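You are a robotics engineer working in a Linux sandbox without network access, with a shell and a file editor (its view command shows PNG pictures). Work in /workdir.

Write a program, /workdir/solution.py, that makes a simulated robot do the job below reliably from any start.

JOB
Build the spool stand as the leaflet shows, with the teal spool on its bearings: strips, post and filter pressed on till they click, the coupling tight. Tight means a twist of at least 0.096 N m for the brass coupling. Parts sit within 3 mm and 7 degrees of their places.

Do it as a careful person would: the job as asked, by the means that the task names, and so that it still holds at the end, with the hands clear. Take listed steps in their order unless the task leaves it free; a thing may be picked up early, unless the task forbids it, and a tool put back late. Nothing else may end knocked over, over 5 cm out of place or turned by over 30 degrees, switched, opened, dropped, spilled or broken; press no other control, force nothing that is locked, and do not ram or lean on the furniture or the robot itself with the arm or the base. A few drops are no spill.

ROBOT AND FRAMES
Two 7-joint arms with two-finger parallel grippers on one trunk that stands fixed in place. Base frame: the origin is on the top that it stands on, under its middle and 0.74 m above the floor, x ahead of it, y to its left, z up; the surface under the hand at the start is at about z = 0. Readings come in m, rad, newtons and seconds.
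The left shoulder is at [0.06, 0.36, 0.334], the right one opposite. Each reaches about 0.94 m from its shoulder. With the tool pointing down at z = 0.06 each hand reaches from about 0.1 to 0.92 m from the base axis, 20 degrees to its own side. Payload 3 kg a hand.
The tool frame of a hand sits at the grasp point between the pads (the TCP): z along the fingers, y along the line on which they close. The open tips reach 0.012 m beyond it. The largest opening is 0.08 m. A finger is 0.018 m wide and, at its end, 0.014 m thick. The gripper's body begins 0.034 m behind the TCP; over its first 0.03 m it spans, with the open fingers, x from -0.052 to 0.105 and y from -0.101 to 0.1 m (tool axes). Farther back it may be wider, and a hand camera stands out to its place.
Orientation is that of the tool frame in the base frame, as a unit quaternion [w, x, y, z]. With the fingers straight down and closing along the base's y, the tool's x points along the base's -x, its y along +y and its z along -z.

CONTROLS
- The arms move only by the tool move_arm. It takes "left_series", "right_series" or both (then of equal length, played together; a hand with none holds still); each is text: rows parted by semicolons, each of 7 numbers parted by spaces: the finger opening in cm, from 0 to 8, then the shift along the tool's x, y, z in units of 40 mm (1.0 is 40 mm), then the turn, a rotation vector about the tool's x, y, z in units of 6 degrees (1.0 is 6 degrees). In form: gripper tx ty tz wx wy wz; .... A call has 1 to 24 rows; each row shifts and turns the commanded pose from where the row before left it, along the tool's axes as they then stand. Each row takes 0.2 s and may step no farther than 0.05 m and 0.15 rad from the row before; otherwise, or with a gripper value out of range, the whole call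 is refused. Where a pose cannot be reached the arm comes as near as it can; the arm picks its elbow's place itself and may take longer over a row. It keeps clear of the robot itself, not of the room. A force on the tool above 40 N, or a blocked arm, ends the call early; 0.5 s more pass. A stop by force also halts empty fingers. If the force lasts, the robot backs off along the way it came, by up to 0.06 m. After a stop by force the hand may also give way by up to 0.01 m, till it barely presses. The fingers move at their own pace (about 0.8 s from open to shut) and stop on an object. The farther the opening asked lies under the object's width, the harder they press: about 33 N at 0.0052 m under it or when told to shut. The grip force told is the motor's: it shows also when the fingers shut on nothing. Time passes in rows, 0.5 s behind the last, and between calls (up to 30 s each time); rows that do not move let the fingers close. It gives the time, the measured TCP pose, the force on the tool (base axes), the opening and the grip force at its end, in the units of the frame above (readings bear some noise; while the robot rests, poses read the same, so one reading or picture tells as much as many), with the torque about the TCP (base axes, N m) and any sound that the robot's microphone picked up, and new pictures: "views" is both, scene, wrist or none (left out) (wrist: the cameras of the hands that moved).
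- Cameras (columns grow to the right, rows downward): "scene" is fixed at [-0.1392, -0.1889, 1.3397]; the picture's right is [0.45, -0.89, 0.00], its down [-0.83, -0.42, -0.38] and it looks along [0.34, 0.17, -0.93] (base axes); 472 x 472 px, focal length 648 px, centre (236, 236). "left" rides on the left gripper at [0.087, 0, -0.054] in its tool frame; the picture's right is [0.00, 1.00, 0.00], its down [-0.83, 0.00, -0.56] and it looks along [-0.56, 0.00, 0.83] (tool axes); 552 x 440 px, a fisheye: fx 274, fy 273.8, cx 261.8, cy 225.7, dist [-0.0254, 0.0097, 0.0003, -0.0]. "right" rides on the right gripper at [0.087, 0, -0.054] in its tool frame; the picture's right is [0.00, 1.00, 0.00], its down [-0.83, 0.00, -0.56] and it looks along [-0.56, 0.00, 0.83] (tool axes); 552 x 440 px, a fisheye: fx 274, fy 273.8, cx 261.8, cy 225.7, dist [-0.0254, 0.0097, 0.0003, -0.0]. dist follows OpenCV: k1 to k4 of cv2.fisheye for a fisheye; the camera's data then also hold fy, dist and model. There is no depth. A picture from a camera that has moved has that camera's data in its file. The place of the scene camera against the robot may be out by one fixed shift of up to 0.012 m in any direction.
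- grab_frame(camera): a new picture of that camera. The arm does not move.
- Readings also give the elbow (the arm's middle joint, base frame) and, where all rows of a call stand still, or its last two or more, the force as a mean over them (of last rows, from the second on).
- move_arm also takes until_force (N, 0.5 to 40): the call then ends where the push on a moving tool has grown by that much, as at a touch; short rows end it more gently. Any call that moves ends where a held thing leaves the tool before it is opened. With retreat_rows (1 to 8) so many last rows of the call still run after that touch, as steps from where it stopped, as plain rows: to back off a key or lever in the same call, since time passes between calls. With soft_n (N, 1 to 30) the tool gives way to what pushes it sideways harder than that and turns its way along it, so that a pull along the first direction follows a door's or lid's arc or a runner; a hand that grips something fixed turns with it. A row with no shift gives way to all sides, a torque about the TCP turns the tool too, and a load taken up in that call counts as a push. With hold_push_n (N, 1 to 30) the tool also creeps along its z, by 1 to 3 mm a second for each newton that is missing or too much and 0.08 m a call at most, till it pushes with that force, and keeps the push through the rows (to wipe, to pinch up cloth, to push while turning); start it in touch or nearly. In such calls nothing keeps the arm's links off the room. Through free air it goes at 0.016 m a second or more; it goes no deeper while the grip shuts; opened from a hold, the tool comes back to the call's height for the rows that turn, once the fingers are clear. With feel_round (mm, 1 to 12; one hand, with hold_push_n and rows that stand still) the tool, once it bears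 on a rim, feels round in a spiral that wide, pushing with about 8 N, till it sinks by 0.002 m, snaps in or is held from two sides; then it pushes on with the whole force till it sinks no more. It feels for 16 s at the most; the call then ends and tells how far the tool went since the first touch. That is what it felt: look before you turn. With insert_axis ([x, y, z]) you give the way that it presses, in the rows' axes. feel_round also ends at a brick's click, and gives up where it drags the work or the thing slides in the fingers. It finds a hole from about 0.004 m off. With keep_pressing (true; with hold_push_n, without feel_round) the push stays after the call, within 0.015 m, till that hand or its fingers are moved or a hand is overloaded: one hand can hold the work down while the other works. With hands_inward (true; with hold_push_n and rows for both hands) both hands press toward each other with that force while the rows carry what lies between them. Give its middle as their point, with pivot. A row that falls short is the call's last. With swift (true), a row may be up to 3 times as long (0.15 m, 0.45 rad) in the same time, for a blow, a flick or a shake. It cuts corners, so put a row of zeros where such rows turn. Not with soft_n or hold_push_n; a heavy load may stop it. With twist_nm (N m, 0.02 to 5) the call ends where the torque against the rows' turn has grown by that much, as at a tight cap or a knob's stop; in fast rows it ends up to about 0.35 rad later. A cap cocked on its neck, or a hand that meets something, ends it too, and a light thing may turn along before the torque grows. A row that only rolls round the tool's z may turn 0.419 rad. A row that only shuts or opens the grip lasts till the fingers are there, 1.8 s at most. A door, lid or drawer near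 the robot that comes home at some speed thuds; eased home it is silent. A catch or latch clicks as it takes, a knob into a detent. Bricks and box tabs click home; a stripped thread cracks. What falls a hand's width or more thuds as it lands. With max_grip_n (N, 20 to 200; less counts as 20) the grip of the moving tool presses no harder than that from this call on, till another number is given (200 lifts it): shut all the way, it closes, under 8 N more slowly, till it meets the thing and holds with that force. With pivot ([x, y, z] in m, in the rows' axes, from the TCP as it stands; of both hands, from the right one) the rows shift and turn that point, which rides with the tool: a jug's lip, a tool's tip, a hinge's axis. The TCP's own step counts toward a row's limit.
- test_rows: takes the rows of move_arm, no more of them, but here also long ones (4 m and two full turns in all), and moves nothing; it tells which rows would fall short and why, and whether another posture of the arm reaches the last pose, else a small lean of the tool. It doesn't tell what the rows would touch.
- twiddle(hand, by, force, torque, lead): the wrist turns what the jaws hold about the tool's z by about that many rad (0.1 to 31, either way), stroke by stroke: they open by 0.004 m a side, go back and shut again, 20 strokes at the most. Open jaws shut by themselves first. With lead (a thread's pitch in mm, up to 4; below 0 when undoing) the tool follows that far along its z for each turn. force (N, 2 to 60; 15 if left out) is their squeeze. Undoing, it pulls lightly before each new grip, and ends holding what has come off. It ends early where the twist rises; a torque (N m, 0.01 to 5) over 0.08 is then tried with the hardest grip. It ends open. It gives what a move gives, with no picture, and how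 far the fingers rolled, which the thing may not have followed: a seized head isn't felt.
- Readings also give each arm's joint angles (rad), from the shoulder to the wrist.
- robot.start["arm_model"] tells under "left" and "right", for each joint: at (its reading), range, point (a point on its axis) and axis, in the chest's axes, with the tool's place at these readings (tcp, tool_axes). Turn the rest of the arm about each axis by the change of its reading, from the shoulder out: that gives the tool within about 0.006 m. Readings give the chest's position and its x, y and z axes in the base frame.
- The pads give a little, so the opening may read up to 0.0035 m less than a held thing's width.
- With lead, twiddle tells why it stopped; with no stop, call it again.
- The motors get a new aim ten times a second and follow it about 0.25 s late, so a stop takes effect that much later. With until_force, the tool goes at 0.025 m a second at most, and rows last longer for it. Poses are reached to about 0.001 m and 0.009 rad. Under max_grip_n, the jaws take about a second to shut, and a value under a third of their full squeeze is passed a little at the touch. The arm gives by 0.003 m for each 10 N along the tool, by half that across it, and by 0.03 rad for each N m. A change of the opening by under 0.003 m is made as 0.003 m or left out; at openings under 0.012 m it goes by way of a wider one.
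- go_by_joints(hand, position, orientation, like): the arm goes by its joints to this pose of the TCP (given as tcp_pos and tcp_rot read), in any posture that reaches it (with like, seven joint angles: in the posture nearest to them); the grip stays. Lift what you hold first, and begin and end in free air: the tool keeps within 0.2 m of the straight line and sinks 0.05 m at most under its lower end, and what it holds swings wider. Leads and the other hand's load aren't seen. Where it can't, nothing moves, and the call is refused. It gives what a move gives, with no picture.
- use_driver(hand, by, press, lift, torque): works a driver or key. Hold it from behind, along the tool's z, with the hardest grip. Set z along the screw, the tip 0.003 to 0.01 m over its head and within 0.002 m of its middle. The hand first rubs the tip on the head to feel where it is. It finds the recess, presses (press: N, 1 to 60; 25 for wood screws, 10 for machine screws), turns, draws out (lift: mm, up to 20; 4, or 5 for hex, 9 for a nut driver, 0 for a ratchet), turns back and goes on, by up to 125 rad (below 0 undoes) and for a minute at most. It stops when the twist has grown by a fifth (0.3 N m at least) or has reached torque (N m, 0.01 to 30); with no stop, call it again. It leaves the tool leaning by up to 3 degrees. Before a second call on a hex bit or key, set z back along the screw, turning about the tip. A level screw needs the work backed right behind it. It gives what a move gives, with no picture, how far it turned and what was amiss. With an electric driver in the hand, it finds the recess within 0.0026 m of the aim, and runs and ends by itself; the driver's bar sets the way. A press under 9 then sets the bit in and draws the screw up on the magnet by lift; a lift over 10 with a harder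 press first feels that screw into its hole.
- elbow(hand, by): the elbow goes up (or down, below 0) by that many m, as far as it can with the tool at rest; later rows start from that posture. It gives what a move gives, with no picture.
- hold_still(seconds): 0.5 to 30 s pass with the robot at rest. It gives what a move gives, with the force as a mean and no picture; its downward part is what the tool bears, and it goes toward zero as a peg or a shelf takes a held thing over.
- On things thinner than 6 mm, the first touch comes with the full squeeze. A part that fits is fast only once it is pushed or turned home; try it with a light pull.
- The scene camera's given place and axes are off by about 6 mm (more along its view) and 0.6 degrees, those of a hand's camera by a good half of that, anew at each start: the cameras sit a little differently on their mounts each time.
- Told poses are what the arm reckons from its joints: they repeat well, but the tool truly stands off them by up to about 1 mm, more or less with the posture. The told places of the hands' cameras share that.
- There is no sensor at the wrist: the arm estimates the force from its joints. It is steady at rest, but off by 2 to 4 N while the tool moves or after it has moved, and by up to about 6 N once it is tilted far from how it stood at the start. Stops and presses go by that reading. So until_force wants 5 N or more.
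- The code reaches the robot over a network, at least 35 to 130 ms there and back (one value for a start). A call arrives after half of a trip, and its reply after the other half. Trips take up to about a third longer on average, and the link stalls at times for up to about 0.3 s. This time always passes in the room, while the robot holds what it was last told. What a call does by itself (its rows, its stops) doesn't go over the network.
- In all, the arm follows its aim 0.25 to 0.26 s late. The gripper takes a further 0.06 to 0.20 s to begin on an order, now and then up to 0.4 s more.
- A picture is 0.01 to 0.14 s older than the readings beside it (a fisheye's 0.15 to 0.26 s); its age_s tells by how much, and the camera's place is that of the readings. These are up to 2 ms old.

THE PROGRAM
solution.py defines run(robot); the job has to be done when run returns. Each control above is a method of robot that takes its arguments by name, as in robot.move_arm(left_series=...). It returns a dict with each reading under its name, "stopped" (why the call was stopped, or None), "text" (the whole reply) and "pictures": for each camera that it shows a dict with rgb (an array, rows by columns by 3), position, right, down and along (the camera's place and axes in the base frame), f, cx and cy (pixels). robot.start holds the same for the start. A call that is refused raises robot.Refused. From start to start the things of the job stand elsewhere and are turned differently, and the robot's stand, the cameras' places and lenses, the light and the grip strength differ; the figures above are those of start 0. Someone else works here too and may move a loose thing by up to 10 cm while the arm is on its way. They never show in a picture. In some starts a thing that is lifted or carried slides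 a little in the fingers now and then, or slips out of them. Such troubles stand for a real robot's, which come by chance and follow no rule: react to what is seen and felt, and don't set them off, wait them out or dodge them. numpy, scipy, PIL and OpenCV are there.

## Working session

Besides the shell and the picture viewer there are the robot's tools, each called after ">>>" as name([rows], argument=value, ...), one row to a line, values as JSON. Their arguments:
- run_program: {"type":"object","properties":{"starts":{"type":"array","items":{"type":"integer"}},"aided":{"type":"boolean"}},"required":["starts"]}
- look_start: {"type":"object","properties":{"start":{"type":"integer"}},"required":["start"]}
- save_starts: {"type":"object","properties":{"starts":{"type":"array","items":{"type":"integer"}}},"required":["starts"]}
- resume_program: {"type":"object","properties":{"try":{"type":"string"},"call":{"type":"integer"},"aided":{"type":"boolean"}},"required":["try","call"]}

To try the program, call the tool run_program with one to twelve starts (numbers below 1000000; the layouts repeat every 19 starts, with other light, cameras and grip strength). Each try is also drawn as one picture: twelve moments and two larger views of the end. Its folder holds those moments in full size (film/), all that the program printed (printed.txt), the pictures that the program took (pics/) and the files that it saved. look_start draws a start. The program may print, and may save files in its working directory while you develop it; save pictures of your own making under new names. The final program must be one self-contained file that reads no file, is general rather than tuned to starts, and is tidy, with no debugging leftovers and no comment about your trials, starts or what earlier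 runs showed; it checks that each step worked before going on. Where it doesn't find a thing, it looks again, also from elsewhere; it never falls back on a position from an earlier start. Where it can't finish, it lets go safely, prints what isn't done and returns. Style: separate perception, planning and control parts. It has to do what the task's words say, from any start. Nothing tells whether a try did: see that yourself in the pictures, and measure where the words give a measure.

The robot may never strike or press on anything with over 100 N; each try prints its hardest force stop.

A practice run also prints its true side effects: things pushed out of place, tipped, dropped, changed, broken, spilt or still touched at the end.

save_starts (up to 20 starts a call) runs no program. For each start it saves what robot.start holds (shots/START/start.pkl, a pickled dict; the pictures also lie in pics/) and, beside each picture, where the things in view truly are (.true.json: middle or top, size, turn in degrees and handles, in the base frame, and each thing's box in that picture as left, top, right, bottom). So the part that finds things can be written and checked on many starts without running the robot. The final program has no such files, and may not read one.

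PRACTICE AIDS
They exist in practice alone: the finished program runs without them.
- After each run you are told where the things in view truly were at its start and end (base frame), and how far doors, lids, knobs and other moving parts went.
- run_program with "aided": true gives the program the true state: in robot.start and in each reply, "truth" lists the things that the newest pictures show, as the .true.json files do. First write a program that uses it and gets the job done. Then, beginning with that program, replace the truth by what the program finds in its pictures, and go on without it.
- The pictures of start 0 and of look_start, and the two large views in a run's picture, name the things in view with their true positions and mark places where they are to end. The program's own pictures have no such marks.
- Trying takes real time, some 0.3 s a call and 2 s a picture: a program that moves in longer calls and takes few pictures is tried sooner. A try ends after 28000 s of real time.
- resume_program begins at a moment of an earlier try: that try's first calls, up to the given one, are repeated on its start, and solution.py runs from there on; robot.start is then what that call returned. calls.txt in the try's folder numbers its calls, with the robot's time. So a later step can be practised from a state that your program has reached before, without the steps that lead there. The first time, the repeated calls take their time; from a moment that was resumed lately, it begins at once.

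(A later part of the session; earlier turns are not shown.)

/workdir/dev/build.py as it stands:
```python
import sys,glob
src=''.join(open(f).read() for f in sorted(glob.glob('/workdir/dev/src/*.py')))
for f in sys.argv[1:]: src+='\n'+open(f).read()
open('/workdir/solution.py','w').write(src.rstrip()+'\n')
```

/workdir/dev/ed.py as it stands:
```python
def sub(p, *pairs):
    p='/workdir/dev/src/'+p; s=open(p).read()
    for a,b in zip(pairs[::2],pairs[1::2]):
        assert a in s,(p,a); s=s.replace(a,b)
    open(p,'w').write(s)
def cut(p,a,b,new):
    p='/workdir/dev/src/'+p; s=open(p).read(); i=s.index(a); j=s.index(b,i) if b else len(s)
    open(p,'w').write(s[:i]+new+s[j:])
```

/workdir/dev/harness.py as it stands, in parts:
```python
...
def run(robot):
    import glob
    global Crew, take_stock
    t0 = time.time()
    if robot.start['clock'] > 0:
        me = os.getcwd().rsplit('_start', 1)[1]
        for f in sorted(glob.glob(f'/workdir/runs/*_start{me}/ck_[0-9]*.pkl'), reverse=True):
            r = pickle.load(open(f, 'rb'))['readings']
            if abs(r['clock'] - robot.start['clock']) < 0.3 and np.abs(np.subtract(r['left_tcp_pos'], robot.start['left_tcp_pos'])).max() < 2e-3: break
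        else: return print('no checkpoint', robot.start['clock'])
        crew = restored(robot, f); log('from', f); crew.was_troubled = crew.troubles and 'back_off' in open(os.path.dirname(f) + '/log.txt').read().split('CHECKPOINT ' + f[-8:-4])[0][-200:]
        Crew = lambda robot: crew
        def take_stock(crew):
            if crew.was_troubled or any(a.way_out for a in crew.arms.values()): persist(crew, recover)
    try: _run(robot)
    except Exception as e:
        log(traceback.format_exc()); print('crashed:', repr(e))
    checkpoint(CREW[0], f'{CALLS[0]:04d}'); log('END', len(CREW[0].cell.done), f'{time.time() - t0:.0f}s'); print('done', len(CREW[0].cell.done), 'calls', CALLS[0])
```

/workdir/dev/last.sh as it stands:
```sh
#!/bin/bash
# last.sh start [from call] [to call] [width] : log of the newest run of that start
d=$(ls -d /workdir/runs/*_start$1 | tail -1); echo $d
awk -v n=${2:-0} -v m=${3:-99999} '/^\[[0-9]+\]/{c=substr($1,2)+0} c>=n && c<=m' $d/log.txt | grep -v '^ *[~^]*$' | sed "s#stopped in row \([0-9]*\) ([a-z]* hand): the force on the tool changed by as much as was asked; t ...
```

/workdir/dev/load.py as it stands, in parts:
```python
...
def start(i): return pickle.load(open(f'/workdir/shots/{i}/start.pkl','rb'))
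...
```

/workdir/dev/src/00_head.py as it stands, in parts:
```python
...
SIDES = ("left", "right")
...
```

>>> resume_program(try="060_start12", call=687, aided=true)

```text
start 12: the program ran to its end; ended at 838 s after 0 calls; force stops 0; side effects: rs cheek is still touched; picture: runs/061_start12/film.png
truly, at the start (base frame, m): white stand base middle [0.309, -0.011, 0.007], turned -92.0 degrees; blue side frame middle [0.077, 0.128, 0.012], turned -173.0 degrees; blue side frame middle [0.322, 0.292, 0.012], turned 99.0 degrees; ball bearing middle [0.226, -0.153, 0.015], turned -90.0 degrees; ball bearing middle [0.268, -0.153, 0.015], turned -90.0 degrees; ball bearing middle [0.31, -0.153, 0.015], turned -90.0 degrees; ball bearing middle [0.352, -0.152, 0.015], turned -90.0 degrees; teal filament spool middle [0.402, -0.247, 0.084], turned 6.0 degrees; yellow cover strip middle [0.413, 0.16, 0.005], turned -102.0 degrees; yellow cover strip middle [0.471, 0.153, 0.005], turned -88.0 degrees; blue guide post middle [0.404, 0.306, 0.01], turned 16.0 degrees; brass coupling middle [0.36, 0.388, 0.009], turned -175.0 degrees; pink dust filter middle [0.207, 0.116, 0.011], turned -59.0 degrees; leaflet middle [0.623, -0.049, 0.133], turned -93.0 degrees; grey spool chock middle [0.402, -0.247, 0.011], turned -84.0 degrees; blue radio module middle [0.425, -0.395, 0.007], turned -90.0 degrees
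truly, at the end (base frame, m): white stand base middle [0.308, -0.016, 0.007], turned -94.0 degrees; blue side frame middle [0.284, 0.011, 0.027], turned 176.0 degrees; blue side frame middle [0.28, -0.039, 0.027], turned -4.0 degrees; ball bearing middle [0.329, 0.012, 0.037], turned 176.0 degrees; ball bearing middle [0.239, 0.018, 0.037], turned 176.0 degrees; ball bearing middle [0.235, -0.039, 0.037], turned -3.0 degrees; ball bearing middle [0.325, -0.045, 0.037], turned 174.0 degrees; teal filament spool middle [0.402, -0.247, 0.084], turned 6.0 degrees; yellow cover strip middle [0.279, -0.051, 0.037], turned -4.0 degrees; yellow cover strip middle [0.363, -0.006, 0.222], turned 15.0 degrees; blue guide post middle [0.404, 0.306, 0.01], turned 16.0 degrees; brass coupling middle [0.36, 0.388, 0.009], turned -175.0 degrees; pink dust filter middle [0.207, 0.116, 0.011], turned -59.0 degrees; leaflet middle [0.623, -0.049, 0.133], turned -93.0 degrees; grey bearing holder middle [0.289, -0.153, 0.008], turned -90.0 degrees; grey spool chock middle [0.402, -0.247, 0.011], turned -84.0 degrees
no checkpoint 837.5
```

```bash
cd /workdir; cat > tmp/e.py <<'E'
exec(open('dev/ed.py').read())
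sub('../harness.py',"if abs(r['clock'] - robot.start['clock']) < 0.3 and np.abs(np.subtract(r['left_tcp_pos'], robot.start['left_tcp_pos'])).max() < 2e-3: break",
"if -0.3 < robot.start['clock'] - r['clock'] < 31 and max(np.abs(np.subtract(r[s + '_tcp_pos'], robot.start[s + '_tcp_pos'])).max() for s in SIDES) < 2e-3: break")
E
python3 tmp/e.py; python3 dev/build.py dev/harness.py; cat tmp/mock2.txt
```

```text
2 done 12 calls 885 zmax 0.57 gap 37@('filter',) 42s nowatch fr nowatch be
```

>>> resume_program(try="060_start12", call=687, aided=true)

```text
start 12: the program ran to its end; ended at 1409 s after 366 calls; force stops 0; side effects: none; picture: runs/062_start12/film.png
truly, at the start (base frame, m): white stand base middle [0.309, -0.011, 0.007], turned -92.0 degrees; blue side frame middle [0.077, 0.128, 0.012], turned -173.0 degrees; blue side frame middle [0.322, 0.292, 0.012], turned 99.0 degrees; ball bearing middle [0.226, -0.153, 0.015], turned -90.0 degrees; ball bearing middle [0.268, -0.153, 0.015], turned -90.0 degrees; ball bearing middle [0.31, -0.153, 0.015], turned -90.0 degrees; ball bearing middle [0.352, -0.152, 0.015], turned -90.0 degrees; teal filament spool middle [0.402, -0.247, 0.084], turned 6.0 degrees; yellow cover strip middle [0.413, 0.16, 0.005], turned -102.0 degrees; yellow cover strip middle [0.471, 0.153, 0.005], turned -88.0 degrees; blue guide post middle [0.404, 0.306, 0.01], turned 16.0 degrees; brass coupling middle [0.36, 0.388, 0.009], turned -175.0 degrees; pink dust filter middle [0.207, 0.116, 0.011], turned -59.0 degrees; leaflet middle [0.623, -0.049, 0.133], turned -93.0 degrees; grey spool chock middle [0.402, -0.247, 0.011], turned -84.0 degrees; blue radio module middle [0.425, -0.395, 0.007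], turned -90.0 degrees
truly, at the end (base frame, m): white stand base middle [0.312, -0.011, 0.007], turned -92.0 degrees; blue side frame middle [0.287, 0.015, 0.027], turned 178.0 degrees; blue side frame middle [0.285, -0.036, 0.027], turned -2.0 degrees; ball bearing middle [0.332, 0.016, 0.037], turned 179.0 degrees; ball bearing middle [0.24, -0.037, 0.037], turned 0.0 degrees; ball bearing middle [0.33, -0.04, 0.037], turned 176.0 degrees; teal filament spool middle [0.286, -0.011, 0.116], turned -2.0 degrees; yellow cover strip middle [0.285, -0.047, 0.037], turned -2.0 degrees; yellow cover strip middle [0.287, 0.026, 0.037], turned 178.0 degrees; blue guide post middle [0.388, -0.014, 0.042], turned 88.0 degrees; brass coupling middle [0.388, -0.014, 0.083], turned 126.0 degrees; pink dust filter middle [0.388, -0.014, 0.101], turned 149.0 degrees; grey bearing holder middle [0.289, -0.153, 0.008], turned -90.0 degrees; grey spool chock middle [0.402, -0.247, 0.011], turned -84.0 degrees; leaflet middle [0.623, -0.049, 0.133], turned -93.0 degrees; green motor driver middle [0.365, -0.395, 0.011], turned -90.0 degrees
done 12 calls 1052
```

View /workdir/runs/062_start12/film.png

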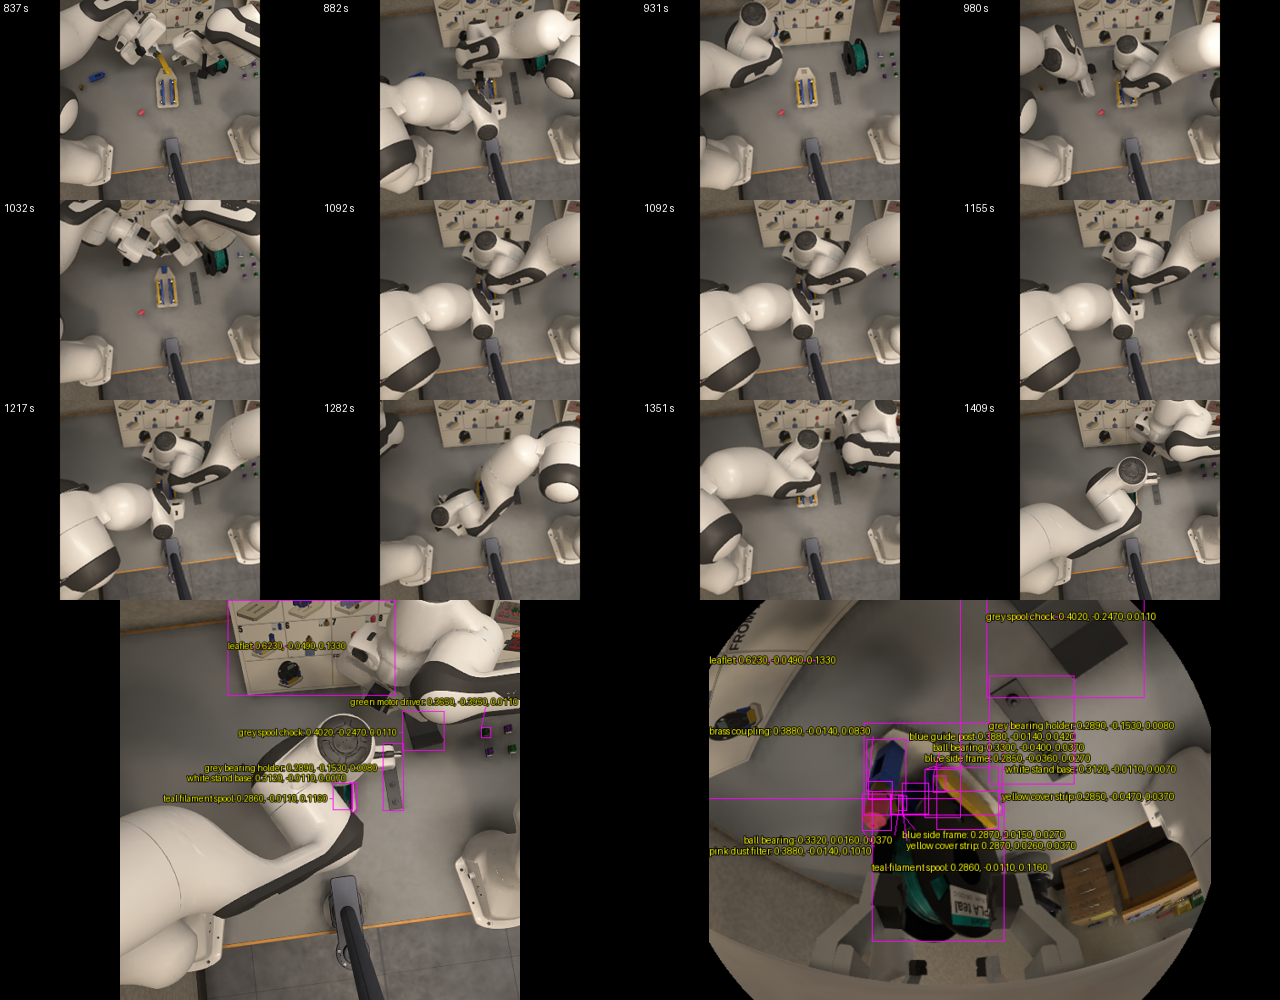

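```bash
cd /workdir; dev/last.sh 12 740 1052 200 | grep -v "go_b\|err\| fit " | awk '/>> bring/{p=1} />> do_step/{p=0; print} p' | awk '!/twid/ || (n++%6==0) || /stop|STOP|rose|torque/' | cut -c1-260 | head -130
```

```text
[778] >> bring ('post',) right tilt0 c0.1
[785] t=961.0 move r [386. -10.3 131.7] F [1.5 -0.4 0.1] w19.6 g40 
[790] t=969.8 move l [358.8 143.6 130.5] F [0.2 -0.2 0.6] w37.6 g0 
[794] t=972.7 move r [386. -14.2 89.5] F [0.5 -0.6 0.9] w19.6 g40 
[798] t=975.1 move r [386. -13.2 87.2] F [-0.5 -0.9 0.7] w19.6 g40 
[799] t=975.9 move r [385.9 -13.2 85.2] F [0.1 -1.2 0.1] w19.6 g40 
[800] t=976.6 move r [385.7 -14.3 82.9] F [1.1 -1.3 0.] w19.6 g40 
[801] t=977.4 move r [385.9 -13.1 81.1] F [0. 0.6 0.8] w19.6 g40 
[802] t=978.2 move r [385.9 -13.1 79.4] F [0.3 0.4 0.1] w19.6 g40 
[803] t=980.3 move r [386.2 -13.3 68.2] F [0.2 -0.6 0.3] w19.6 g40 {'until_force': 6} STOP8
[804] t=982.5 move r [386.5 -13. 66.8] F [0.5 0.1 1.6] w19.6 g40 {'until_force': 30} STOP8 heard: snap
[805] t=983.7 move r [386.5 -13. 66.8] F [0.2 -0.6 -0.2] w27.5 g0 {'max_grip_n': 200} 
[806] t=985.1 move r [386.1 -14. 85.2] F [0.6 -0.8 -0.8] w27.5 g0 
[807] t=986.2 move r [386.3 -12.9 123.1] F [0.4 1.1 -0.2] w27.5 g0 
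[810] >> do_step ('coupling',)
[852] >> bring ('coupling',) right tilt0.0 c3.7
[853] t=1038.2 move l [420.9 73.6 290.1] F [0.3 -0.6 -0.3] w40.7 g0 {'max_grip_n': 200} 
[861] t=1051.8 move r [386.4 -11. 139.6] F [1.4 -1. -0.3] w17.4 g40 
[870] t=1057.6 move l [226.6 21.4 67.9] F [-1.6 0.3 1.3] w40.7 g0 
[871] t=1059.8 move l [241.4 19.4 41.7] F [0.7 0.5 1.1] w40.7 g0 {'until_force': 8} 
[872] t=1065.6 move l [242.1 19.3 41.8] F [0.5 0. 0.2] w26.8 g18 {'max_grip_n': 20} 
[873] t=1066.8 move r [386.5 -13.2 109.6] F [0.8 -0.2 0.8] w17.4 g40 
[877] t=1069.1 move r [386.2 -13.4 108.6] F [-0.2 -0.7 1.7] w17.4 g40 
[878] t=1069.8 move r [386.3 -13.5 106.6] F [-0.4 -0.7 1.1] w17.4 g40 
[879] t=1070.6 move r [386.4 -13.5 103.8] F [-0.4 -1.6 1.] w17.4 g40 
[880] t=1071.4 move r [386.6 -12.3 102.2] F [1.3 -0.9 0.5] w17.4 g40 
[881] t=1072.1 move r [386.3 -13.4 99.9] F [0.5 -0.7 1.] w17.4 g40 
[882] t=1073.8 move r [386.7 -13.5 93.8] F [1.1 0. 2.7] w17.4 g40 {'until_force': 6} STOP5
[883] t=1074.9 move r [386.7 -13.5 93.7] F [1.1 0.2 2.2] w26.4 g0 {'max_grip_n': 200} 
[884] t=1075.8 move r [386.6 -13.5 93.7] F [0.7 -0.6 1.7] w26.4 g0 
[885] t=1082.5 twid r [386.2 -13. 93.6] F [1. 0. -0.5] w28.6 g0 {'by': 1.0471975511965976, 'force': 20, 'torque': 0.12, 'lead': 1.25} fingers rolled: 1.047 strokes: 1
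[886] t=1084.9 move r [386.5 -13. 94.1] F [0.8 -1.2 1.1] w28.6 g0 
[887] t=1091.6 twid r [386.6 -13.3 93.8] F [-0.3 -1.3 0.2] w28.6 g0 {'by': 1.0471975511965976, 'force': 20, 'torque': 0.12, 'lead': 1.25} fingers rolled: 1.047 strokes: 1
[888] t=1094.0 move r [386.2 -13. 93.3] F [0.8 -0.2 -0.8] w28.6 g0 
[889] t=1100.6 twid r [386.5 -13.4 93.1] F [-0.2 -1.2 -0.7] w28.6 g0 {'by': 1.0471975511965976, 'force': 20, 'torque': 0.12, 'lead': 1.25} fingers rolled: 1.047 strokes: 1
[890] t=1103.0 move r [386.2 -13. 93.6] F [0.3 -0.9 0.4] w28.6 g0 
[891] t=1109.7 twid r [386.4 -13.3 93.1] F [0.2 -0.7 -0.4] w28.6 g0 {'by': 1.0471975511965976, 'force': 20, 'torque': 0.12, 'lead': 1.25} fingers rolled: 1.047 strokes: 1
[892] t=1112.0 move r [386. -12.9 93.3] F [0.4 -1.3 -0.3] w28.6 g0 
[893] t=1118.7 twid r [386.5 -13.3 92.8] F [0.4 -1.3 0.5] w28.6 g0 {'by': 1.0471975511965976, 'force': 20, 'torque': 0.12, 'lead': 1.25} fingers rolled: 1.047 strokes: 1
[894] t=1121.1 move r [386.2 -13.1 93.2] F [0.2 -0.9 -1.2] w28.6 g0 
[895] t=1127.8 twid r [386.6 -13.3 93.] F [0.6 -0.6 0.6] w28.6 g0 {'by': 1.0471975511965976, 'force': 20, 'torque': 0.12, 'lead': 1.25} fingers rolled: 1.047 strokes: 1
[896] t=1130.1 move r [386.3 -13.2 93.4] F [-0.2 0.1 1.2] w28.6 g0 
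[897] t=1136.5 twid r [386.8 -13.2 93.] F [0.2 -1.5 0.2] w28.6 g0 {'by': 1.0471975511965976, 'force': 20, 'torque': 0.12, 'lead': 1.25} fingers rolled: 1.047 strokes: 1
[898] t=1138.9 move r [385.4 -12.9 91.7] F [0.6 -0.4 0.4] w28.6 g0 
[899] t=1145.5 twid r [385.8 -12.8 91.3] F [0.8 -1.7 -0.6] w28.6 g0 {'by': 1.0471975511965976, 'force': 20, 'torque': 0.12, 'lead': 1.25} fingers rolled: 1.047 strokes: 1
[900] t=1147.9 move r [386.4 -13.4 92.2] F [0.2 -0.4 0.6] w28.6 g0 
[901] t=1154.6 twid r [386.7 -13.2 91.9] F [-0.3 -1.3 0.8] w28.6 g0 {'by': 1.0471975511965976, 'force': 20, 'torque': 0.12, 'lead': 1.25} fingers rolled: 1.047 strokes: 1
[902] t=1156.9 move r [387. -13.8 92.1] F [1. -1.8 0.1] w28.6 g0 
[903] t=1163.6 twid r [387.1 -13.5 91.7] F [0.2 -1.9 1.2] w28.6 g0 {'by': 1.0471975511965976, 'force': 20, 'torque': 0.12, 'lead': 1.25} fingers rolled: 1.047 strokes: 1
[904] t=1166.0 move r [386.3 -13. 91.8] F [0.4 -0.8 0.2] w28.6 g0 
[905] t=1172.7 twid r [386.5 -12.8 91.6] F [1. -2.4 0.] w28.6 g0 {'by': 1.0471975511965976, 'force': 20, 'torque': 0.12, 'lead': 1.25} fingers rolled: 1.047 strokes: 1
[906] t=1175.0 move r [385.9 -12.8 91.8] F [0.5 -1.9 -0.6] w28.6 g0 
[907] t=1181.7 twid r [386.3 -12.7 91.4] F [0.2 -0.1 -0.3] w28.6 g0 {'by': 1.0471975511965976, 'force': 20, 'torque': 0.12, 'lead': 1.25} fingers rolled: 1.047 strokes: 1
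[908] t=1184.1 move r [385.8 -12.7 91.6] F [0.7 -1.3 -0.1] w28.6 g0 
[909] t=1190.4 twid r [386.5 -12.8 91.3] F [0.4 0. 1.1] w28.6 g0 {'by': 1.0471975511965976, 'force': 20, 'torque': 0.12, 'lead': 1.25} fingers rolled: 1.047 strokes: 1
[910] t=1192.8 move r [386.3 -13. 91.3] F [0.6 -0.5 0.4] w28.6 g0 
[911] t=1199.5 twid r [386.7 -12.9 90.9] F [0.3 -0.5 0.3] w28.6 g0 {'by': 1.0471975511965976, 'force': 20, 'torque': 0.12, 'lead': 1.25} fingers rolled: 1.047 strokes: 1
[912] t=1201.8 move r [385.8 -12.9 91.1] F [0.3 0.8 -0.5] w28.6 g0 
[913] t=1208.5 twid r [386.2 -12.6 90.9] F [-0.2 -0.3 -0.3] w28.6 g0 {'by': 1.0471975511965976, 'force': 20, 'torque': 0.12, 'lead': 1.25} fingers rolled: 1.047 strokes: 1
[914] t=1210.9 move r [386.8 -13.5 91.1] F [0.8 -0.7 0.6] w28.6 g0 
[915] t=1217.2 twid r [386.6 -13. 91.] F [-0.7 -0.7 0.4] w28.6 g0 {'by': 1.0471975511965976, 'force': 20, 'torque': 0.12, 'lead': 1.25} fingers rolled: 1.047 strokes: 1
[916] t=1219.6 move r [387.1 -13.9 90.8] F [1.1 -0.4 -0.3] w28.6 g0 
[917] t=1226.0 twid r [387.3 -13.5 90.5] F [-1.4 0.2 0.5] w28.6 g0 {'by': 1.0471975511965976, 'force': 20, 'torque': 0.12, 'lead': 1.25} fingers rolled: 1.047 strokes: 1
[918] t=1228.4 move r [386.1 -13.4 90.6] F [-0.9 -0.7 0.4] w28.6 g0 
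[919] t=1241.9 twid r [386.7 -13.6 90.3] F [-0.4 -0.7 0.1] w28.6 g0 {'by': 1.0471975511965976, 'force': 20, 'torque': 0.12, 'lead': 1.25} the twist at the wrist rose to the torque asked for fingers ro
[920] t=1247.6 twid r [386.7 -13.5 90.1] F [1.3 -0.1 0.5] w31.9 g0 {'by': 0.3, 'force': 20, 'torque': 0.16, 'lead': 1.25} fingers rolled: 0.297 strokes: 1
[921] t=1248.8 move r [386.8 -13.5 105.1] F [0.8 0.2 0.9] w31.9 g0 
[922] t=1249.8 move r [386.1 -13.9 134.5] F [0.7 -1.6 -0.6] w31.9 g0 
[923] t=1250.9 move l [242.1 19.3 41.7] F [-0.3 -0.7 0.4] w35.9 g0 {'max_grip_n': 200} 
[924] t=1252.3 move l [234.4 20.3 54.5] F [0.2 1.5 -0.4] w35.9 g0 
[925] t=1253.3 move l [219.2 21.7 81.2] F [-0.2 0. -0.9] w35.9 g0 
[928] >> do_step ('filter',)
[977] >> bring ('filter',) left tilt0.0 c0.1
[980] t=1324.7 move r [315.3 -182.7 538.7] F [1.3 -1.5 0.8] w34.1 g0 
[985] t=1332.4 move l [386.6 -13.1 156.1] F [1.8 -0.2 1.2] w20.5 g40 
[991] t=1340.3 move l [386.6 -14.6 132.7] F [-0.2 0.3 -0.1] w20.5 g40 
[995] t=1342.9 move l [385.7 -14.3 130.7] F [1. 1.2 0.6] w20.5 g40 
[996] t=1343.7 move l [386. -14. 128.2] F [1.1 0.1 0.2] w20.5 g40 
[997] t=1344.5 move l [386.1 -14. 126.6] F [0.2 -0.2 0.9] w20.5 g40 
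[998] t=1345.2 move l [386.1 -13.9 124.6] F [1.8 -0.1 0.1] w20.5 g40 
[999] t=1346.0 move l [386.1 -14.1 123.3] F [0.9 0. 0.9] w20.5 g40 
[1000] t=1348.4 move l [386.5 -14.9 111.8] F [0. -1. 1.5] w20.5 g40 {'until_force': 6} STOP9
[1001] t=1350.9 move l [386.7 -14.6 110.4] F [0.2 -0.8 1.9] w20.5 g40 {'until_force': 30} STOP8 heard: snap
[1002] t=1352.1 move l [386.8 -14.3 110.1] F [0.1 0.9 1.] w30.6 g0 {'max_grip_n': 200} 
[1003] t=1353.4 move l [386.2 -14.5 129.4] F [1.2 0.8 -1.6] w30.6 g0 
[1004] t=1354.4 move l [386.7 -14.8 166.5] F [0.8 0.7 -0.9] w30.6 g0 
[1007] >> do_step ('spool',)
[1026] >> bring ('spool',) left tilt0 c0.1
[1037] t=1394.8 move l [285.8 -9.4 197.9] F [0.5 -0.8 -2.5] w56.1 g40 
[1041] t=1398.2 move l [280.4 -9.8 197.1] F [1.1 0.5 -3.5] w56.1 g40 
[1042] t=1398.9 move l [280.5 -10. 194.8] F [-0.3 -1.9 -2.] w56.1 g40 
[1043] t=1399.7 move l [280.6 -9.7 192.6] F [1.7 -0.3 -3.2] w56.1 g40 
[1044] t=1400.5 move l [280. -9.3 190.7] F [-0.1 -1.6 -4.] w56.1 g40 
[1045] t=1401.2 move l [279.9 -9.3 188.6] F [-0.6 0.1 -2.5] w56.1 g40 
[1046] t=1404.2 move l [280.6 -9.6 172.8] F [-0.6 0.4 -0.7] w56.1 g40 {'until_force': 6} STOP10
[1047] t=1405.5 move l [280.6 -9.6 172.8] F [-0.4 0.3 1.2] w71.9 g0 {'max_grip_n': 200} 
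[1048] t=1406.9 move l [280.4 -9.3 191.4] F [0.1 1.7 -1.2] w71.9 g0 
[1049] t=1407.9 move l [279.9 -8.8 227.9] F [-0.7 0.2 -0.7] w71.9 g0 
[1052] CHECKPOINT 1052
[1052] END 12 356s
```

```bash
cd /workdir; wc -l dev/src/*; cat dev/src/75_fitting.py dev/src/45_grasps.py
```

```text
   171 dev/src/00_head.py
    27 dev/src/10_hand.py
    86 dev/src/15_shapes.py
    70 dev/src/16_kit.py
   266 dev/src/20_fit.py
   116 dev/src/25_find.py
   191 dev/src/30_cell.py
   356 dev/src/40_kin.py
   146 dev/src/45_grasps.py
   289 dev/src/50_plans.py
   128 dev/src/60_arm.py
   148 dev/src/65_crew.py
    86 dev/src/68_survey.py
   184 dev/src/70_skills.py
   303 dev/src/75_fitting.py
    72 dev/src/80_task.py
  2639 total
# ======================================================================================
# Control: fitting the parts
# ======================================================================================

THREAD_PITCH = 1.25 * MM
THREAD_LENGTH = 4.6 * MM        # how far above its seat the coupling rests before it is turned
SEATING_TORQUE, TIGHTENING_TORQUE = 0.12, 0.16      # N m; the job asks for 0.096 at least
PIN_AIMS = [(0, 0.2), (0, 0.8), (0.7, 0.3), (-0.7, 0.3), (0, -0.5), (0, 0.2)]       # where a bearing is tried, off its pin's axis
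PRESSED_WIDTH = 27.8 * MM       # a frame with its strip pressed home is thinner than this


class Job:
    """The fitting of one part by one hand, with the other watching or helping. Offsets from the seat are in mm."""

    def __init__(self, crew, part, seat, fitting):
        self.crew, self.cell, self.part, self.seat, self.fitting = crew, crew.cell, part, seat, fitting
        self.arm, self.helper = crew.arms[fitting.side], crew.arms[OTHER[fitting.side]]
        self.cameras, self.grasp = [fitting.side], fitting.hold.pose
        self.clicks, self.first_try = crew.link.clicks, self.holds_part

    @property
    def holds_part(self):
        return self.part.carrier in SIDES

    @property
    def clicked(self):
        return self.crew.link.clicks > self.clicks

    def tool(self, x=0.0, y=0.0, z=0.0):
        """The tool's pose with the part at that offset."""
        return self.seat.at(np.array([x, y, z]) * MM) @ self.fitting.spin @ self.grasp

    def left_to_go(self):
        """How far the part still is from its seat, along the way in, in mm."""
        return (self.arm.pose - self.tool())[:3, 3] @ self.seat.carrier.pose()[:3, 2] / MM

    def bring(self):
        """Takes the hand to the start of its way to the seat, and the other hand to where it is to help or to watch."""
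        line, helping, planned = self.fitting.line, self.fitting.helping, self.seat.at()
        own = (self.arm.side, line.first, None)
        if helping:
            self.helper.set_grip(self.fitting.pinch[1].opening)
        for posture in self.standby_postures() if helping else itertools.islice(self.watching_postures(), 0, 6, 3):
            with contextlib.suppress(NoWay):
                self.crew.gather(own, (self.helper.side, posture, (0, 0, 0) if helping else None))
                self.cameras = SIDES
                break
        if self.cameras != SIDES:
            self.crew.travel(self.arm.side, line.first, line.postures)
        self.sight(touched=True)
        if apart(planned, self.seat.at())[0] > 12 * MM:
            raise Trouble("the base has been moved")

    def sight(self, touched=False):
        """Corrects the places of the base, of what is fast on it and of the held part; gives the views."""
        base = self.cell.base.doubt(*LYING if touched else RESTING)
        held = [self.part] * self.holds_part
        views = self.crew.sight(self.cameras, [base, *self.cell.landmarks(), *held], self.arm.side)
        self.grasp = inverse(self.part.place.pose) if held else self.grasp
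        return views

    def standby_postures(self):
        """If there is one, a posture near the start of the helping hand's way that leaves room for the part to come down."""
        crew, line, helping = self.crew, self.fitting.line, self.fitting.helping
        descent = plan_run(crew.clearance(self.arm.side), line.first, (0, 0, 0.06))[::-1] + list(line.postures[::3])
        back = -self.helper.kinematics.tool(helping.first)[:3, 2]
        ways = [unit(back * (1, 1, rise) + apply(spin, (0.5, 0, 0))) * 0.11 for rise in (0.3, 1) for spin in spins(5)]
        options = [plan_run(crew.clearance(self.helper.side), helping.first, way)[-1] for way in ways]
        rooms = crew.clearance_now(self.helper.side, descent).from_other_arm(np.array(options))
        return [options[np.argmax(rooms)]] if rooms.max() > 0 else []

    def bring_helper(self):
        """Takes the other hand on to the start of its way to the frame that it is to pinch."""
        first = self.fitting.helping.first
        start = self.helper.kinematics.tool(first)
        self.crew.travel(self.helper.side, first, make_way=False, run_in=-0.04 * start[:3, 2])
        self.helper.way_out, self.cameras = [start], SIDES

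    def watching_postures(self):
        """Postures in which the other hand sees the seat from another side, the best first."""
        target, tool = apply(self.seat.at(), self.part.shape.middle), self.tool()
        own = unit((tool @ LENS)[:3, 3] - target)
        blinds = sum((part.boxes() for part in self.cell.standing()), (PALM + WRIST).moved(tool))
        corners = apply(self.seat.at(), self.part.shape.points[::max(1, len(self.part.shape.points) // 12)])

        def penalty(view):
            eye = (view @ LENS)[:3, 3]
            return 3 * abs(unit(eye - target) @ own) + 12 * np.linalg.norm(eye - target) + 5 * blinds.hide(eye, corners).mean()

        clearance = self.crew.clearance_now(self.helper.side, [self.fitting.line.first, *self.fitting.line.postures[::-3]])
        return plan_looks(clearance, viewpoints(target, (0.15, 0.19, 0.23, 0.28), (45, 55, 65)), penalty, self.helper.joints)

    def pinch(self, frame_pose, views):
        """The other hand takes the frame at that pose gently; the views tell how the hands stand to each other."""
        _, pinch = self.fitting.pinch
        goal = self.helper.pose @ inverse(views[0].tools[self.helper.side].pose) @ frame_pose @ pinch.pose
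        self.helper.way_out = [goal @ shift(z=-PINCH_RUN)]
        self.helper.reach(goal @ shift(z=-0.03))
        self.helper.reach(goal, step=0.004, until_force=8)
        self.helper.set_grip(0, 20)

    def set_on(self, clear, short):
        """Lowers the part from a height at which it is clear; it has to come that near to its seat before it meets anything."""
        if not self.holds_part:
            self.grip_again()
        for attempt in itertools.takewhile(lambda _: self.left_to_go() > short, itertools.count()):
            if attempt == 4:
                raise Trouble(f"the {self.part.name} does not go into its place")
            self.arm.way_out = [self.tool(*self.seat.way[0] / MM)]
            self.arm.reach(self.tool(z=clear + 10), step=0.012)
            self.sight(touched=attempt > 0)
            self.arm.creep(self.tool(z=clear), (0, 0, -0.008))
            self.arm.line(self.tool(z=-4), step=0.002, until_force=6)
        self.settle()

    def settle(self):
        """From now on the part counts as sitting on its seat, and the hand leaves it upwards."""
        self.cell.seat(self.part, self.seat, UPRIGHT if self.part.name == "strip" else self.fitting.spin)
        self.arm.way_out = [shift(z=0.055) @ self.arm.aim]

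    def seek(self, part):
        """Looks how a part sits; gives the agreement (None if it is hidden) and its offset from its seat."""
        return seek_on_seat(self.cell, [view.steadied() for view in self.sight(touched=True)], part)

    def grip_again(self):
        """Takes hold of a part that is on its seat already, or part of the way there."""
        goal = self.tool(z=max(self.seek(self.part)[1][2] / MM, 0))
        self.arm.way_out = [shift(z=0.05) @ goal]
        self.arm.reach(shift(z=0.03) @ goal)
        self.arm.reach(goal, step=0.004, until_force=8)
        grip(self.arm, self.part, self.fitting.hold)
        del self.cell.fitted[self.seat.step]
        self.part.grasp = self.fitting.hold
        self.part.hand_to(self.arm.side, inverse(self.grasp), *GRIPPED)

    def release(self):
        self.arm.set_grip(self.fitting.hold.opening)
        self.arm.leave()

    def verify(self, distance=2.5, angle=5):
        """Looks whether the part sits within so many mm and degrees of its seat. On a second try, it has been felt there."""
        score, off = self.seek(self.part)
        if score is not None and score < 0.3 and self.first_try:
            raise Trouble(f"the {self.part.name} is not to be seen on its seat")
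        if score is not None and score > 0.4 and (np.linalg.norm(off[:3]) > distance * MM or np.linalg.norm(off[3:5]) > angle * DEG):
            raise Trouble(f"the {self.part.name} does not sit right")


def fit_loosely(job):
    """A frame goes into its slot, and the spool onto its bearings, by its own weight."""
    job.set_on(15, 3)
    job.release()
    job.verify()


def fit_bearing(job):
    """Slides a bearing along its pin. If it is too low, it jams and pushes the base along; a frame gives way upwards."""
    if job.holds_part:
        find_pin(job)
    else:
        job.grip_again()
    for lift in (0.6, 1.0, 0.3, 1.4):
        job.arm.line(job.tool(0, lift, -1), step=0.002)
        job.sight(touched=True)
        if job.left_to_go() < 1.8:
            break
    job.settle()
    job.release()
    job.verify()


def find_pin(job):
    """Brings a bearing onto the end of its pin. Had it missed, it would have pushed the base along."""
    arm = job.arm
    arm.reach(job.tool(0, 30, 19), step=0.012)
    job.sight()
    for x, y in PIN_AIMS:
        arm.way_out = [job.tool(0, 0, 22), job.tool(0, 50, 22)]
        arm.reach(job.tool(z=21), step=0.008)
        job.sight(touched=(x, y) != PIN_AIMS[0])
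        outward, pin = job.seat.carrier.pose()[:3, 2], job.seat.at()[:3, 3]
        arm.creep(job.tool(x, y, 15.8), -0.005 * outward)
        arm.line(job.tool(x, y, 9), step=0.001)
        job.sight(touched=True)
        if (pin - job.seat.at()[:3, 3]) @ outward < 2.7 * MM:
            return
    arm.way_out = [job.tool(0, 0, 22), job.tool(0, 50, 22)]
    raise Trouble("the bearing does not go onto its pin")


def fit_strip(job):
    """One hand holds the strip slanted before the pins, the other presses its far end on; then the first presses its own."""
    arm, helper, frame = job.arm, job.helper, job.seat.carrier
    upright = seat_of(job.cell, ("frame", job.seat.step[1]))
    arm.reach(job.tool(0, 20, 14), step=0.012)
    job.sight()
    arm.way_out = [job.tool(0, 0, 14), job.tool(0, 55, 14)]
    arm.reach(job.tool(z=12), step=0.012)
    job.bring_helper()
    for _ in range(3):
        views = job.sight(touched=True)
        pressed = upright.at() @ righted(inverse(upright.pose) @ frame.place.pose)
        held = pressed @ shift(z=(RIB_TOP + 6.5) * MM) @ job.fitting.spin @ job.grasp
        arm.creep(held, -0.004 * pressed[:3, 2])
        job.pinch(pressed @ shift(z=0.004), views)
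        job.cell.base.place.pose = swung(upright, strip_end(job.fitting.hold)) @ job.cell.base.pose()
        if helper.opening < PRESSED_WIDTH + 1 * MM:
            break
        helper.set_grip(PINCH_OPENING)
        arm.advance(0.008 * pressed[:3, 2])
        helper.reach(*helper.way_out)
    else:
        raise Trouble("the strip does not go onto its pin")
    job.settle()
    arm.set_grip(0.013)
    arm.reach(shift(z=0.012) @ arm.aim, step=0.004)
    press_near_end(job, upright)


def righted(leaning):
    """Where a frame that leans so against its seat will be once it is pressed upright."""
    tip = apply(leaning, (0, 0, PIN_TOP * MM))
    return shift(tip[0], tip[1] + 0.016 * (rotvec(leaning)[0] - 0.3 * DEG))


def swung(upright, end):
    """How the stand turns about the pin at this end of a frame while the other pin is drawn into the strip."""
    pin = apply(upright.at(), (end * PIN_X * MM, 0, PIN_TOP * MM))
    return shift(*pin) @ turn(z=end * 3.5 * DEG) @ shift(*-pin)


def press_near_end(job, upright):
    """While the other hand pinches one end of a strip, levels its other end with the frame and presses that on."""
    arm, helper = job.arm, job.helper

    def over(height, out):
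        return upright.at() @ over_strip(job.fitting.hold, height, out)

    for _ in range(3):
        job.sight()
        arm.reach(over(27, 15))
        arm.line(over(12, 15), step=0.002, until_force=6)
        arm.reach(over(22, 15), step=0.005)
        arm.set_grip(PINCH_OPENING)
        arm.reach(over(22, 17))
        arm.reach(over(-3, 17), step=0.004, until_force=8)
        arm.set_grip(0)
        if arm.opening < PRESSED_WIDTH:
            break
        arm.set_grip(PINCH_OPENING)
        arm.reach(over(27, 17), step=0.005)
        arm.set_grip(0.013)
    else:
        raise Trouble("the strip does not go onto its second pin")
    helper.set_grip(0)
    if not job.clicked:
        raise Trouble("the strip has not clicked")
    for hand in (helper, arm):
        hand.set_grip(0.036)
    arm.way_out = [over(45, 17)]
    for hand in (helper, arm):
        hand.leave()
    job.verify()


def fit_by_pressing(job):
    """The post goes into its socket, and the filter onto the coupling, with a click."""
    job.set_on(12, 4.5)
    for force in (30, 38):
        if not job.clicked:
            job.arm.line(job.tool(z=-14), step=0.002, until_force=force)
    if not job.clicked:
        raise Trouble(f"the {job.part.name} has not clicked")
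    job.release()
    job.verify()


def fit_coupling(job):
    """Screws the coupling onto the post's stud, flat by flat, while the other hand keeps the stand from turning."""
    arm, helper, (frame, _) = job.arm, job.helper, job.fitting.pinch
    job.bring_helper()
    job.pinch(frame.pose() @ shift(z=-1.5 * MM), job.sight())
    job.set_on(11, 6.5)
    arm.set_grip(job.fitting.hold.opening)
    job.grasp = job.fitting.hold.pose
    for stroke in range(36):
        arm.reach(job.tool(z=max(THREAD_LENGTH - stroke * STROKE / (2 * np.pi) * THREAD_PITCH, 0) / MM))
        if arm.twiddle(STROKE, SEATING_TORQUE, THREAD_PITCH):
            break
    else:
        raise Trouble("the coupling does not come tight")
    arm.twiddle(0.3, TIGHTENING_TORQUE, THREAD_PITCH)
    arm.way_out = [shift(z=0.045) @ arm.aim]
    arm.leave()
    helper.set_grip(0.036)
    helper.leave()
    job.verify(1.8)


FITTERS = {"frame": fit_loosely, "bearing": fit_bearing, "strip": fit_strip, "post": fit_by_pressing,
           "coupling": fit_coupling, "filter": fit_by_pressing, "spool": fit_loosely}


# ======================================================================================
# Planning: grasps and seats
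# ======================================================================================

X, Y, Z = np.eye(3)


class Grasp:
    """Where the tool is in a part's own frame, how wide the part is there, and how far the fingers open for it."""

    def __init__(self, tip, approach, camera, width, tilt=0.0, spare=8.0):
        """tip: the deepest point of the finger tips, in mm. A tilt above zero, in degrees, raises the camera."""
        raised = 9 * MM * abs(np.sin(tilt * DEG))
        square = from_axes(np.cross(approach, camera), approach, np.multiply(tip, MM))
        self.pose = square @ shift(z=-raised) @ turn(y=tilt * DEG) @ shift(z=-TIP)
        self.width, self.opening, self.tilt, self.camera = width * MM, min(width + spare, 80) * MM, tilt, camera

    def hand(self, opening):
        return (PALM + WRIST + finger_boxes(opening)).moved(self.pose)


def either_way(tip, approach, camera, width, skew=0, tilts=(0, 20, -20, -28, 45)):
    """The grasp with the camera on either side, at several tilts, and turned about the approach by up to skew degrees."""
    grasps = []
    for s, tilt, angle in itertools.product((1, -1), tilts, np.arange(-skew, skew + 1, 12) * DEG):
        across = (width + 20 * abs(np.sin(angle))) / np.cos(angle)
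        grasps.append(Grasp(tip, approach, apply(turn(*approach * angle), s * camera), width, tilt, across - width + 8))
    return grasps


def spins(count):
    return [turn(z=2 * np.pi * k / count) for k in range(count)]


class Handling:
    """The grasps of a kind of part, and the turns that leave it the same.

    A hold is one with which it can be fitted, and a pick one from which the other hand can take it with a hold.
    A spare grasp only serves to lift it to another place, and a slide to move it there on the table.
    """

    def __init__(self, symmetries, holds, picks=(), spares=(), slides=()):
        self.symmetries, self.holds = symmetries, holds
        self.picks, self.spares, self.slides = list(picks), list(spares), list(slides)


def room_between(pick, hold, tool=None, slack=0.0):
    """The room between the bodies of two hands on one part; none if their fingers meet. tool: where the pick truly is."""
    giver = pick.hand(pick.opening).moved(np.eye(4) if tool is None else tool @ inverse(pick.pose))
    gaps = giver.gaps(hold.hand(hold.opening))
    room = min(gaps[:-4].min(), gaps[:, :-4].min())
    return room if gaps.min() + slack > 1.5 * MM and room + slack > 6 * MM else 0


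STROKE = np.pi / 3      # by how much the coupling is turned at a time
STRIP_PITCH = 6.5       # by how many degrees a strip is held up at one end while its other end goes on

HANDLING = {
    "base": Handling([UPRIGHT], [], slides=[Grasp((0, 88, 2), -Z, s * Y, 65, tilt, 14) for s in (1, -1) for tilt in (0, 12, -12)]),
    "frame": Handling([UPRIGHT], [Grasp((0, 1, 4), -Y, s * X, 8, tilt, 7) for s in (1, -1) for tilt in (0, 15, -15)],
                      [Grasp((0, -9.5, 9.5), -Z, -Y, 28, tilt) for tilt in (-10, -20, -30)],
                      either_way((0, -9.5, 9.5), -Z, Y, 28, 24) + either_way((0, -10.75, 1.2), -Z, X, 48.5)),
    "bearing": Handling(spins(12), [Grasp((0, -10, -4.8), -Y, -Z, 22, tilt, 6) for tilt in (-20, -30)],
                        [Grasp((0, 0, -2.7), -Z, s * X, 22, tilt, 6) for s in (1, -1) for tilt in (0, -12, -24)],
                        either_way((0, 0, -2.7), -Z, X, 22, tilts=(20, 35))),
    "strip": Handling(spins(2), [Grasp((end * 42, 6.5, 4.5), -Y, s * end * X, 9, -s * (lean + STRIP_PITCH), 7)
                                 for end in (1, -1) for s in (1, -1) for lean in (0, 12, 24)],
                      [Grasp((s * x, 0, 1.2), -Z, s * X, 28, tilt) for s in (1, -1) for x in (0, 30) for tilt in (0, -15, -28)],
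                      [grasp for x in (0, 30) for grasp in either_way((x, 0, 1.2), -Z, X, 28, tilts=(0, 20, 35))],
                      [Grasp((0, 0, 9), -Z, Y, 0, tilt, 50) for tilt in (0, -15, 15)]),
    "post": Handling(spins(2), [Grasp((0, 0, 52), -Z, s * X, 20, tilt) for s in (1, -1) for tilt in (0, 15)],
                     [Grasp((0, -7, 24), -Y, -Z, 26, tilt) for tilt in (0, -15, -28)],
                     [grasp for z in (20, 48) for grasp in either_way((0, -7, z), -Y, Z, 26, 36)]),
    "coupling": Handling(spins(6), [Grasp((0, 0, 6.5), -Z, X, 18)],
                         [Grasp((0, -7, -4), -Y, -Z, 20.8, tilt) for tilt in (-10, -20)],
                         either_way((0, -7, 7), -Y, Z, 20.8, 24) + either_way((0, -7, 11.5), -Y, X, 23, 12)),
    "filter": Handling(spins(12), [Grasp((0, 0, 12), -Z, X, 22)],
                       [Grasp((0, -8, 0), -Y, -Z, 22, tilt) for tilt in (-10, -20)],
                       either_way((0, -8, 11), -Y, Z, 22, 24) + either_way((0, -8, 14), -Y, X, 28, 12)),
    "spool": Handling([UPRIGHT], [Grasp((0, 46, 0), -Y, s * X, 56, tilt, 16) for s in (1, -1) for tilt in (0, 20)]),
}


def strip_end(hold):
    """The end of the strip at which a hold is."""
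    return np.sign(hold.pose[0, 3])


def pinches(end):
    """Grasps, in a frame's axes, that take frame and strip together over the pin at that end."""
    grasps = []
    for s, lean in itertools.product((1, -1), (20, 30, 42, 52)):
        grasps.append(Grasp((0, 0, 0), -Y, s * end * X, 27, -s * lean, 14))
        grasps[-1].pose = shift(end * 43 * MM, 2 * MM, 15 * MM) @ pose_of(grasps[-1].pose[:3, :3]) @ shift(z=-3 * MM)
    return grasps


def over_strip(hold, height, out):
    """The tool, in a frame's axes, over the end of the strip that was held; height of its tips and place across in mm."""
    end = strip_end(hold)
    tilt = np.sign(hold.tilt) * max(abs(hold.tilt), 12)
    return Grasp((end * 38, height, out), -Y, hold.camera, 27, tilt).pose


class Seat:
    """Where a part belongs on its carrier, and the way there: offsets in the carrier's axes, in mm, the farthest first."""

    def __init__(self, step, carrier, pose, *way):
        self.step, self.name, self.carrier, self.pose, self.way = step, step[0], carrier, pose, np.array(way) * MM

    def at(self, offset=(0, 0, 0)):
        """The part's pose in the base frame when it stands off its place by that much."""
        return self.carrier.pose() @ shift(*offset) @ self.pose


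# The leaflet's steps: the kind of part, and where there are several, the side of the base and the end of the frame.
STEPS = ([("frame", side) for side in (1, -1)] + [("bearing", side, end) for side in (1, -1) for end in (1, -1)]
         + [("strip", side) for side in (1, -1)] + [("post",), ("coupling",), ("filter",), ("spool",)])


def seat_of(cell, step):
    """The seat of a step whose carrier is in place."""
    name, side, end = (*step, 0, 0)[:3]
    if name == "frame":
        attitude = turn(z=np.pi * (side < 0)) @ from_axes(Z, X, ((SLOT_X - PLATE / 2) * MM, 0, PIN_HEIGHT * MM))
        return Seat(step, cell.base, shift(y=SLOT_Y * MM) @ attitude, (0, 0, 70), (0, 0, 0))
    if name == "bearing":
        pose = shift(end * PIN_X * MM, 0, 13 * MM) @ turn(y=np.pi)
        return Seat(step, cell.fitted["frame", side], pose, (0, 50, 19), (0, 0, 19), (0, 0, 0))
    if name == "strip":
        return Seat(step, cell.fitted["frame", side], shift(z=RIB_TOP * MM), (0, 55, 14), (0, 0, 12), (0, 0, 6))
    if name == "post":
        return Seat(step, cell.base, shift(0, SOCKET_Y * MM, 3.5 * MM), (0, 0, 65), (0, 0, 0))
    if name == "coupling":
        return Seat(step, cell.fitted["post",], shift(z=POST_TOP * MM), (0, 0, 50), (0, 0, 0))
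    if name == "filter":
        return Seat(step, cell.fitted["coupling",], shift(z=16 * MM), (0, 0, 45), (0, 0, 0))
    return Seat(step, cell.base, shift(0, SLOT_Y * MM, 117 * MM) @ from_axes(Z, X), (0, 0, 55), (0, 0, 0))


def pitched(hold):
    """The turn of a strip about its far hole that lifts the end which is held."""
    end = strip_end(hold)
    return shift(-end * PIN_X * MM) @ turn(z=end * STRIP_PITCH * DEG) @ shift(end * PIN_X * MM)
```

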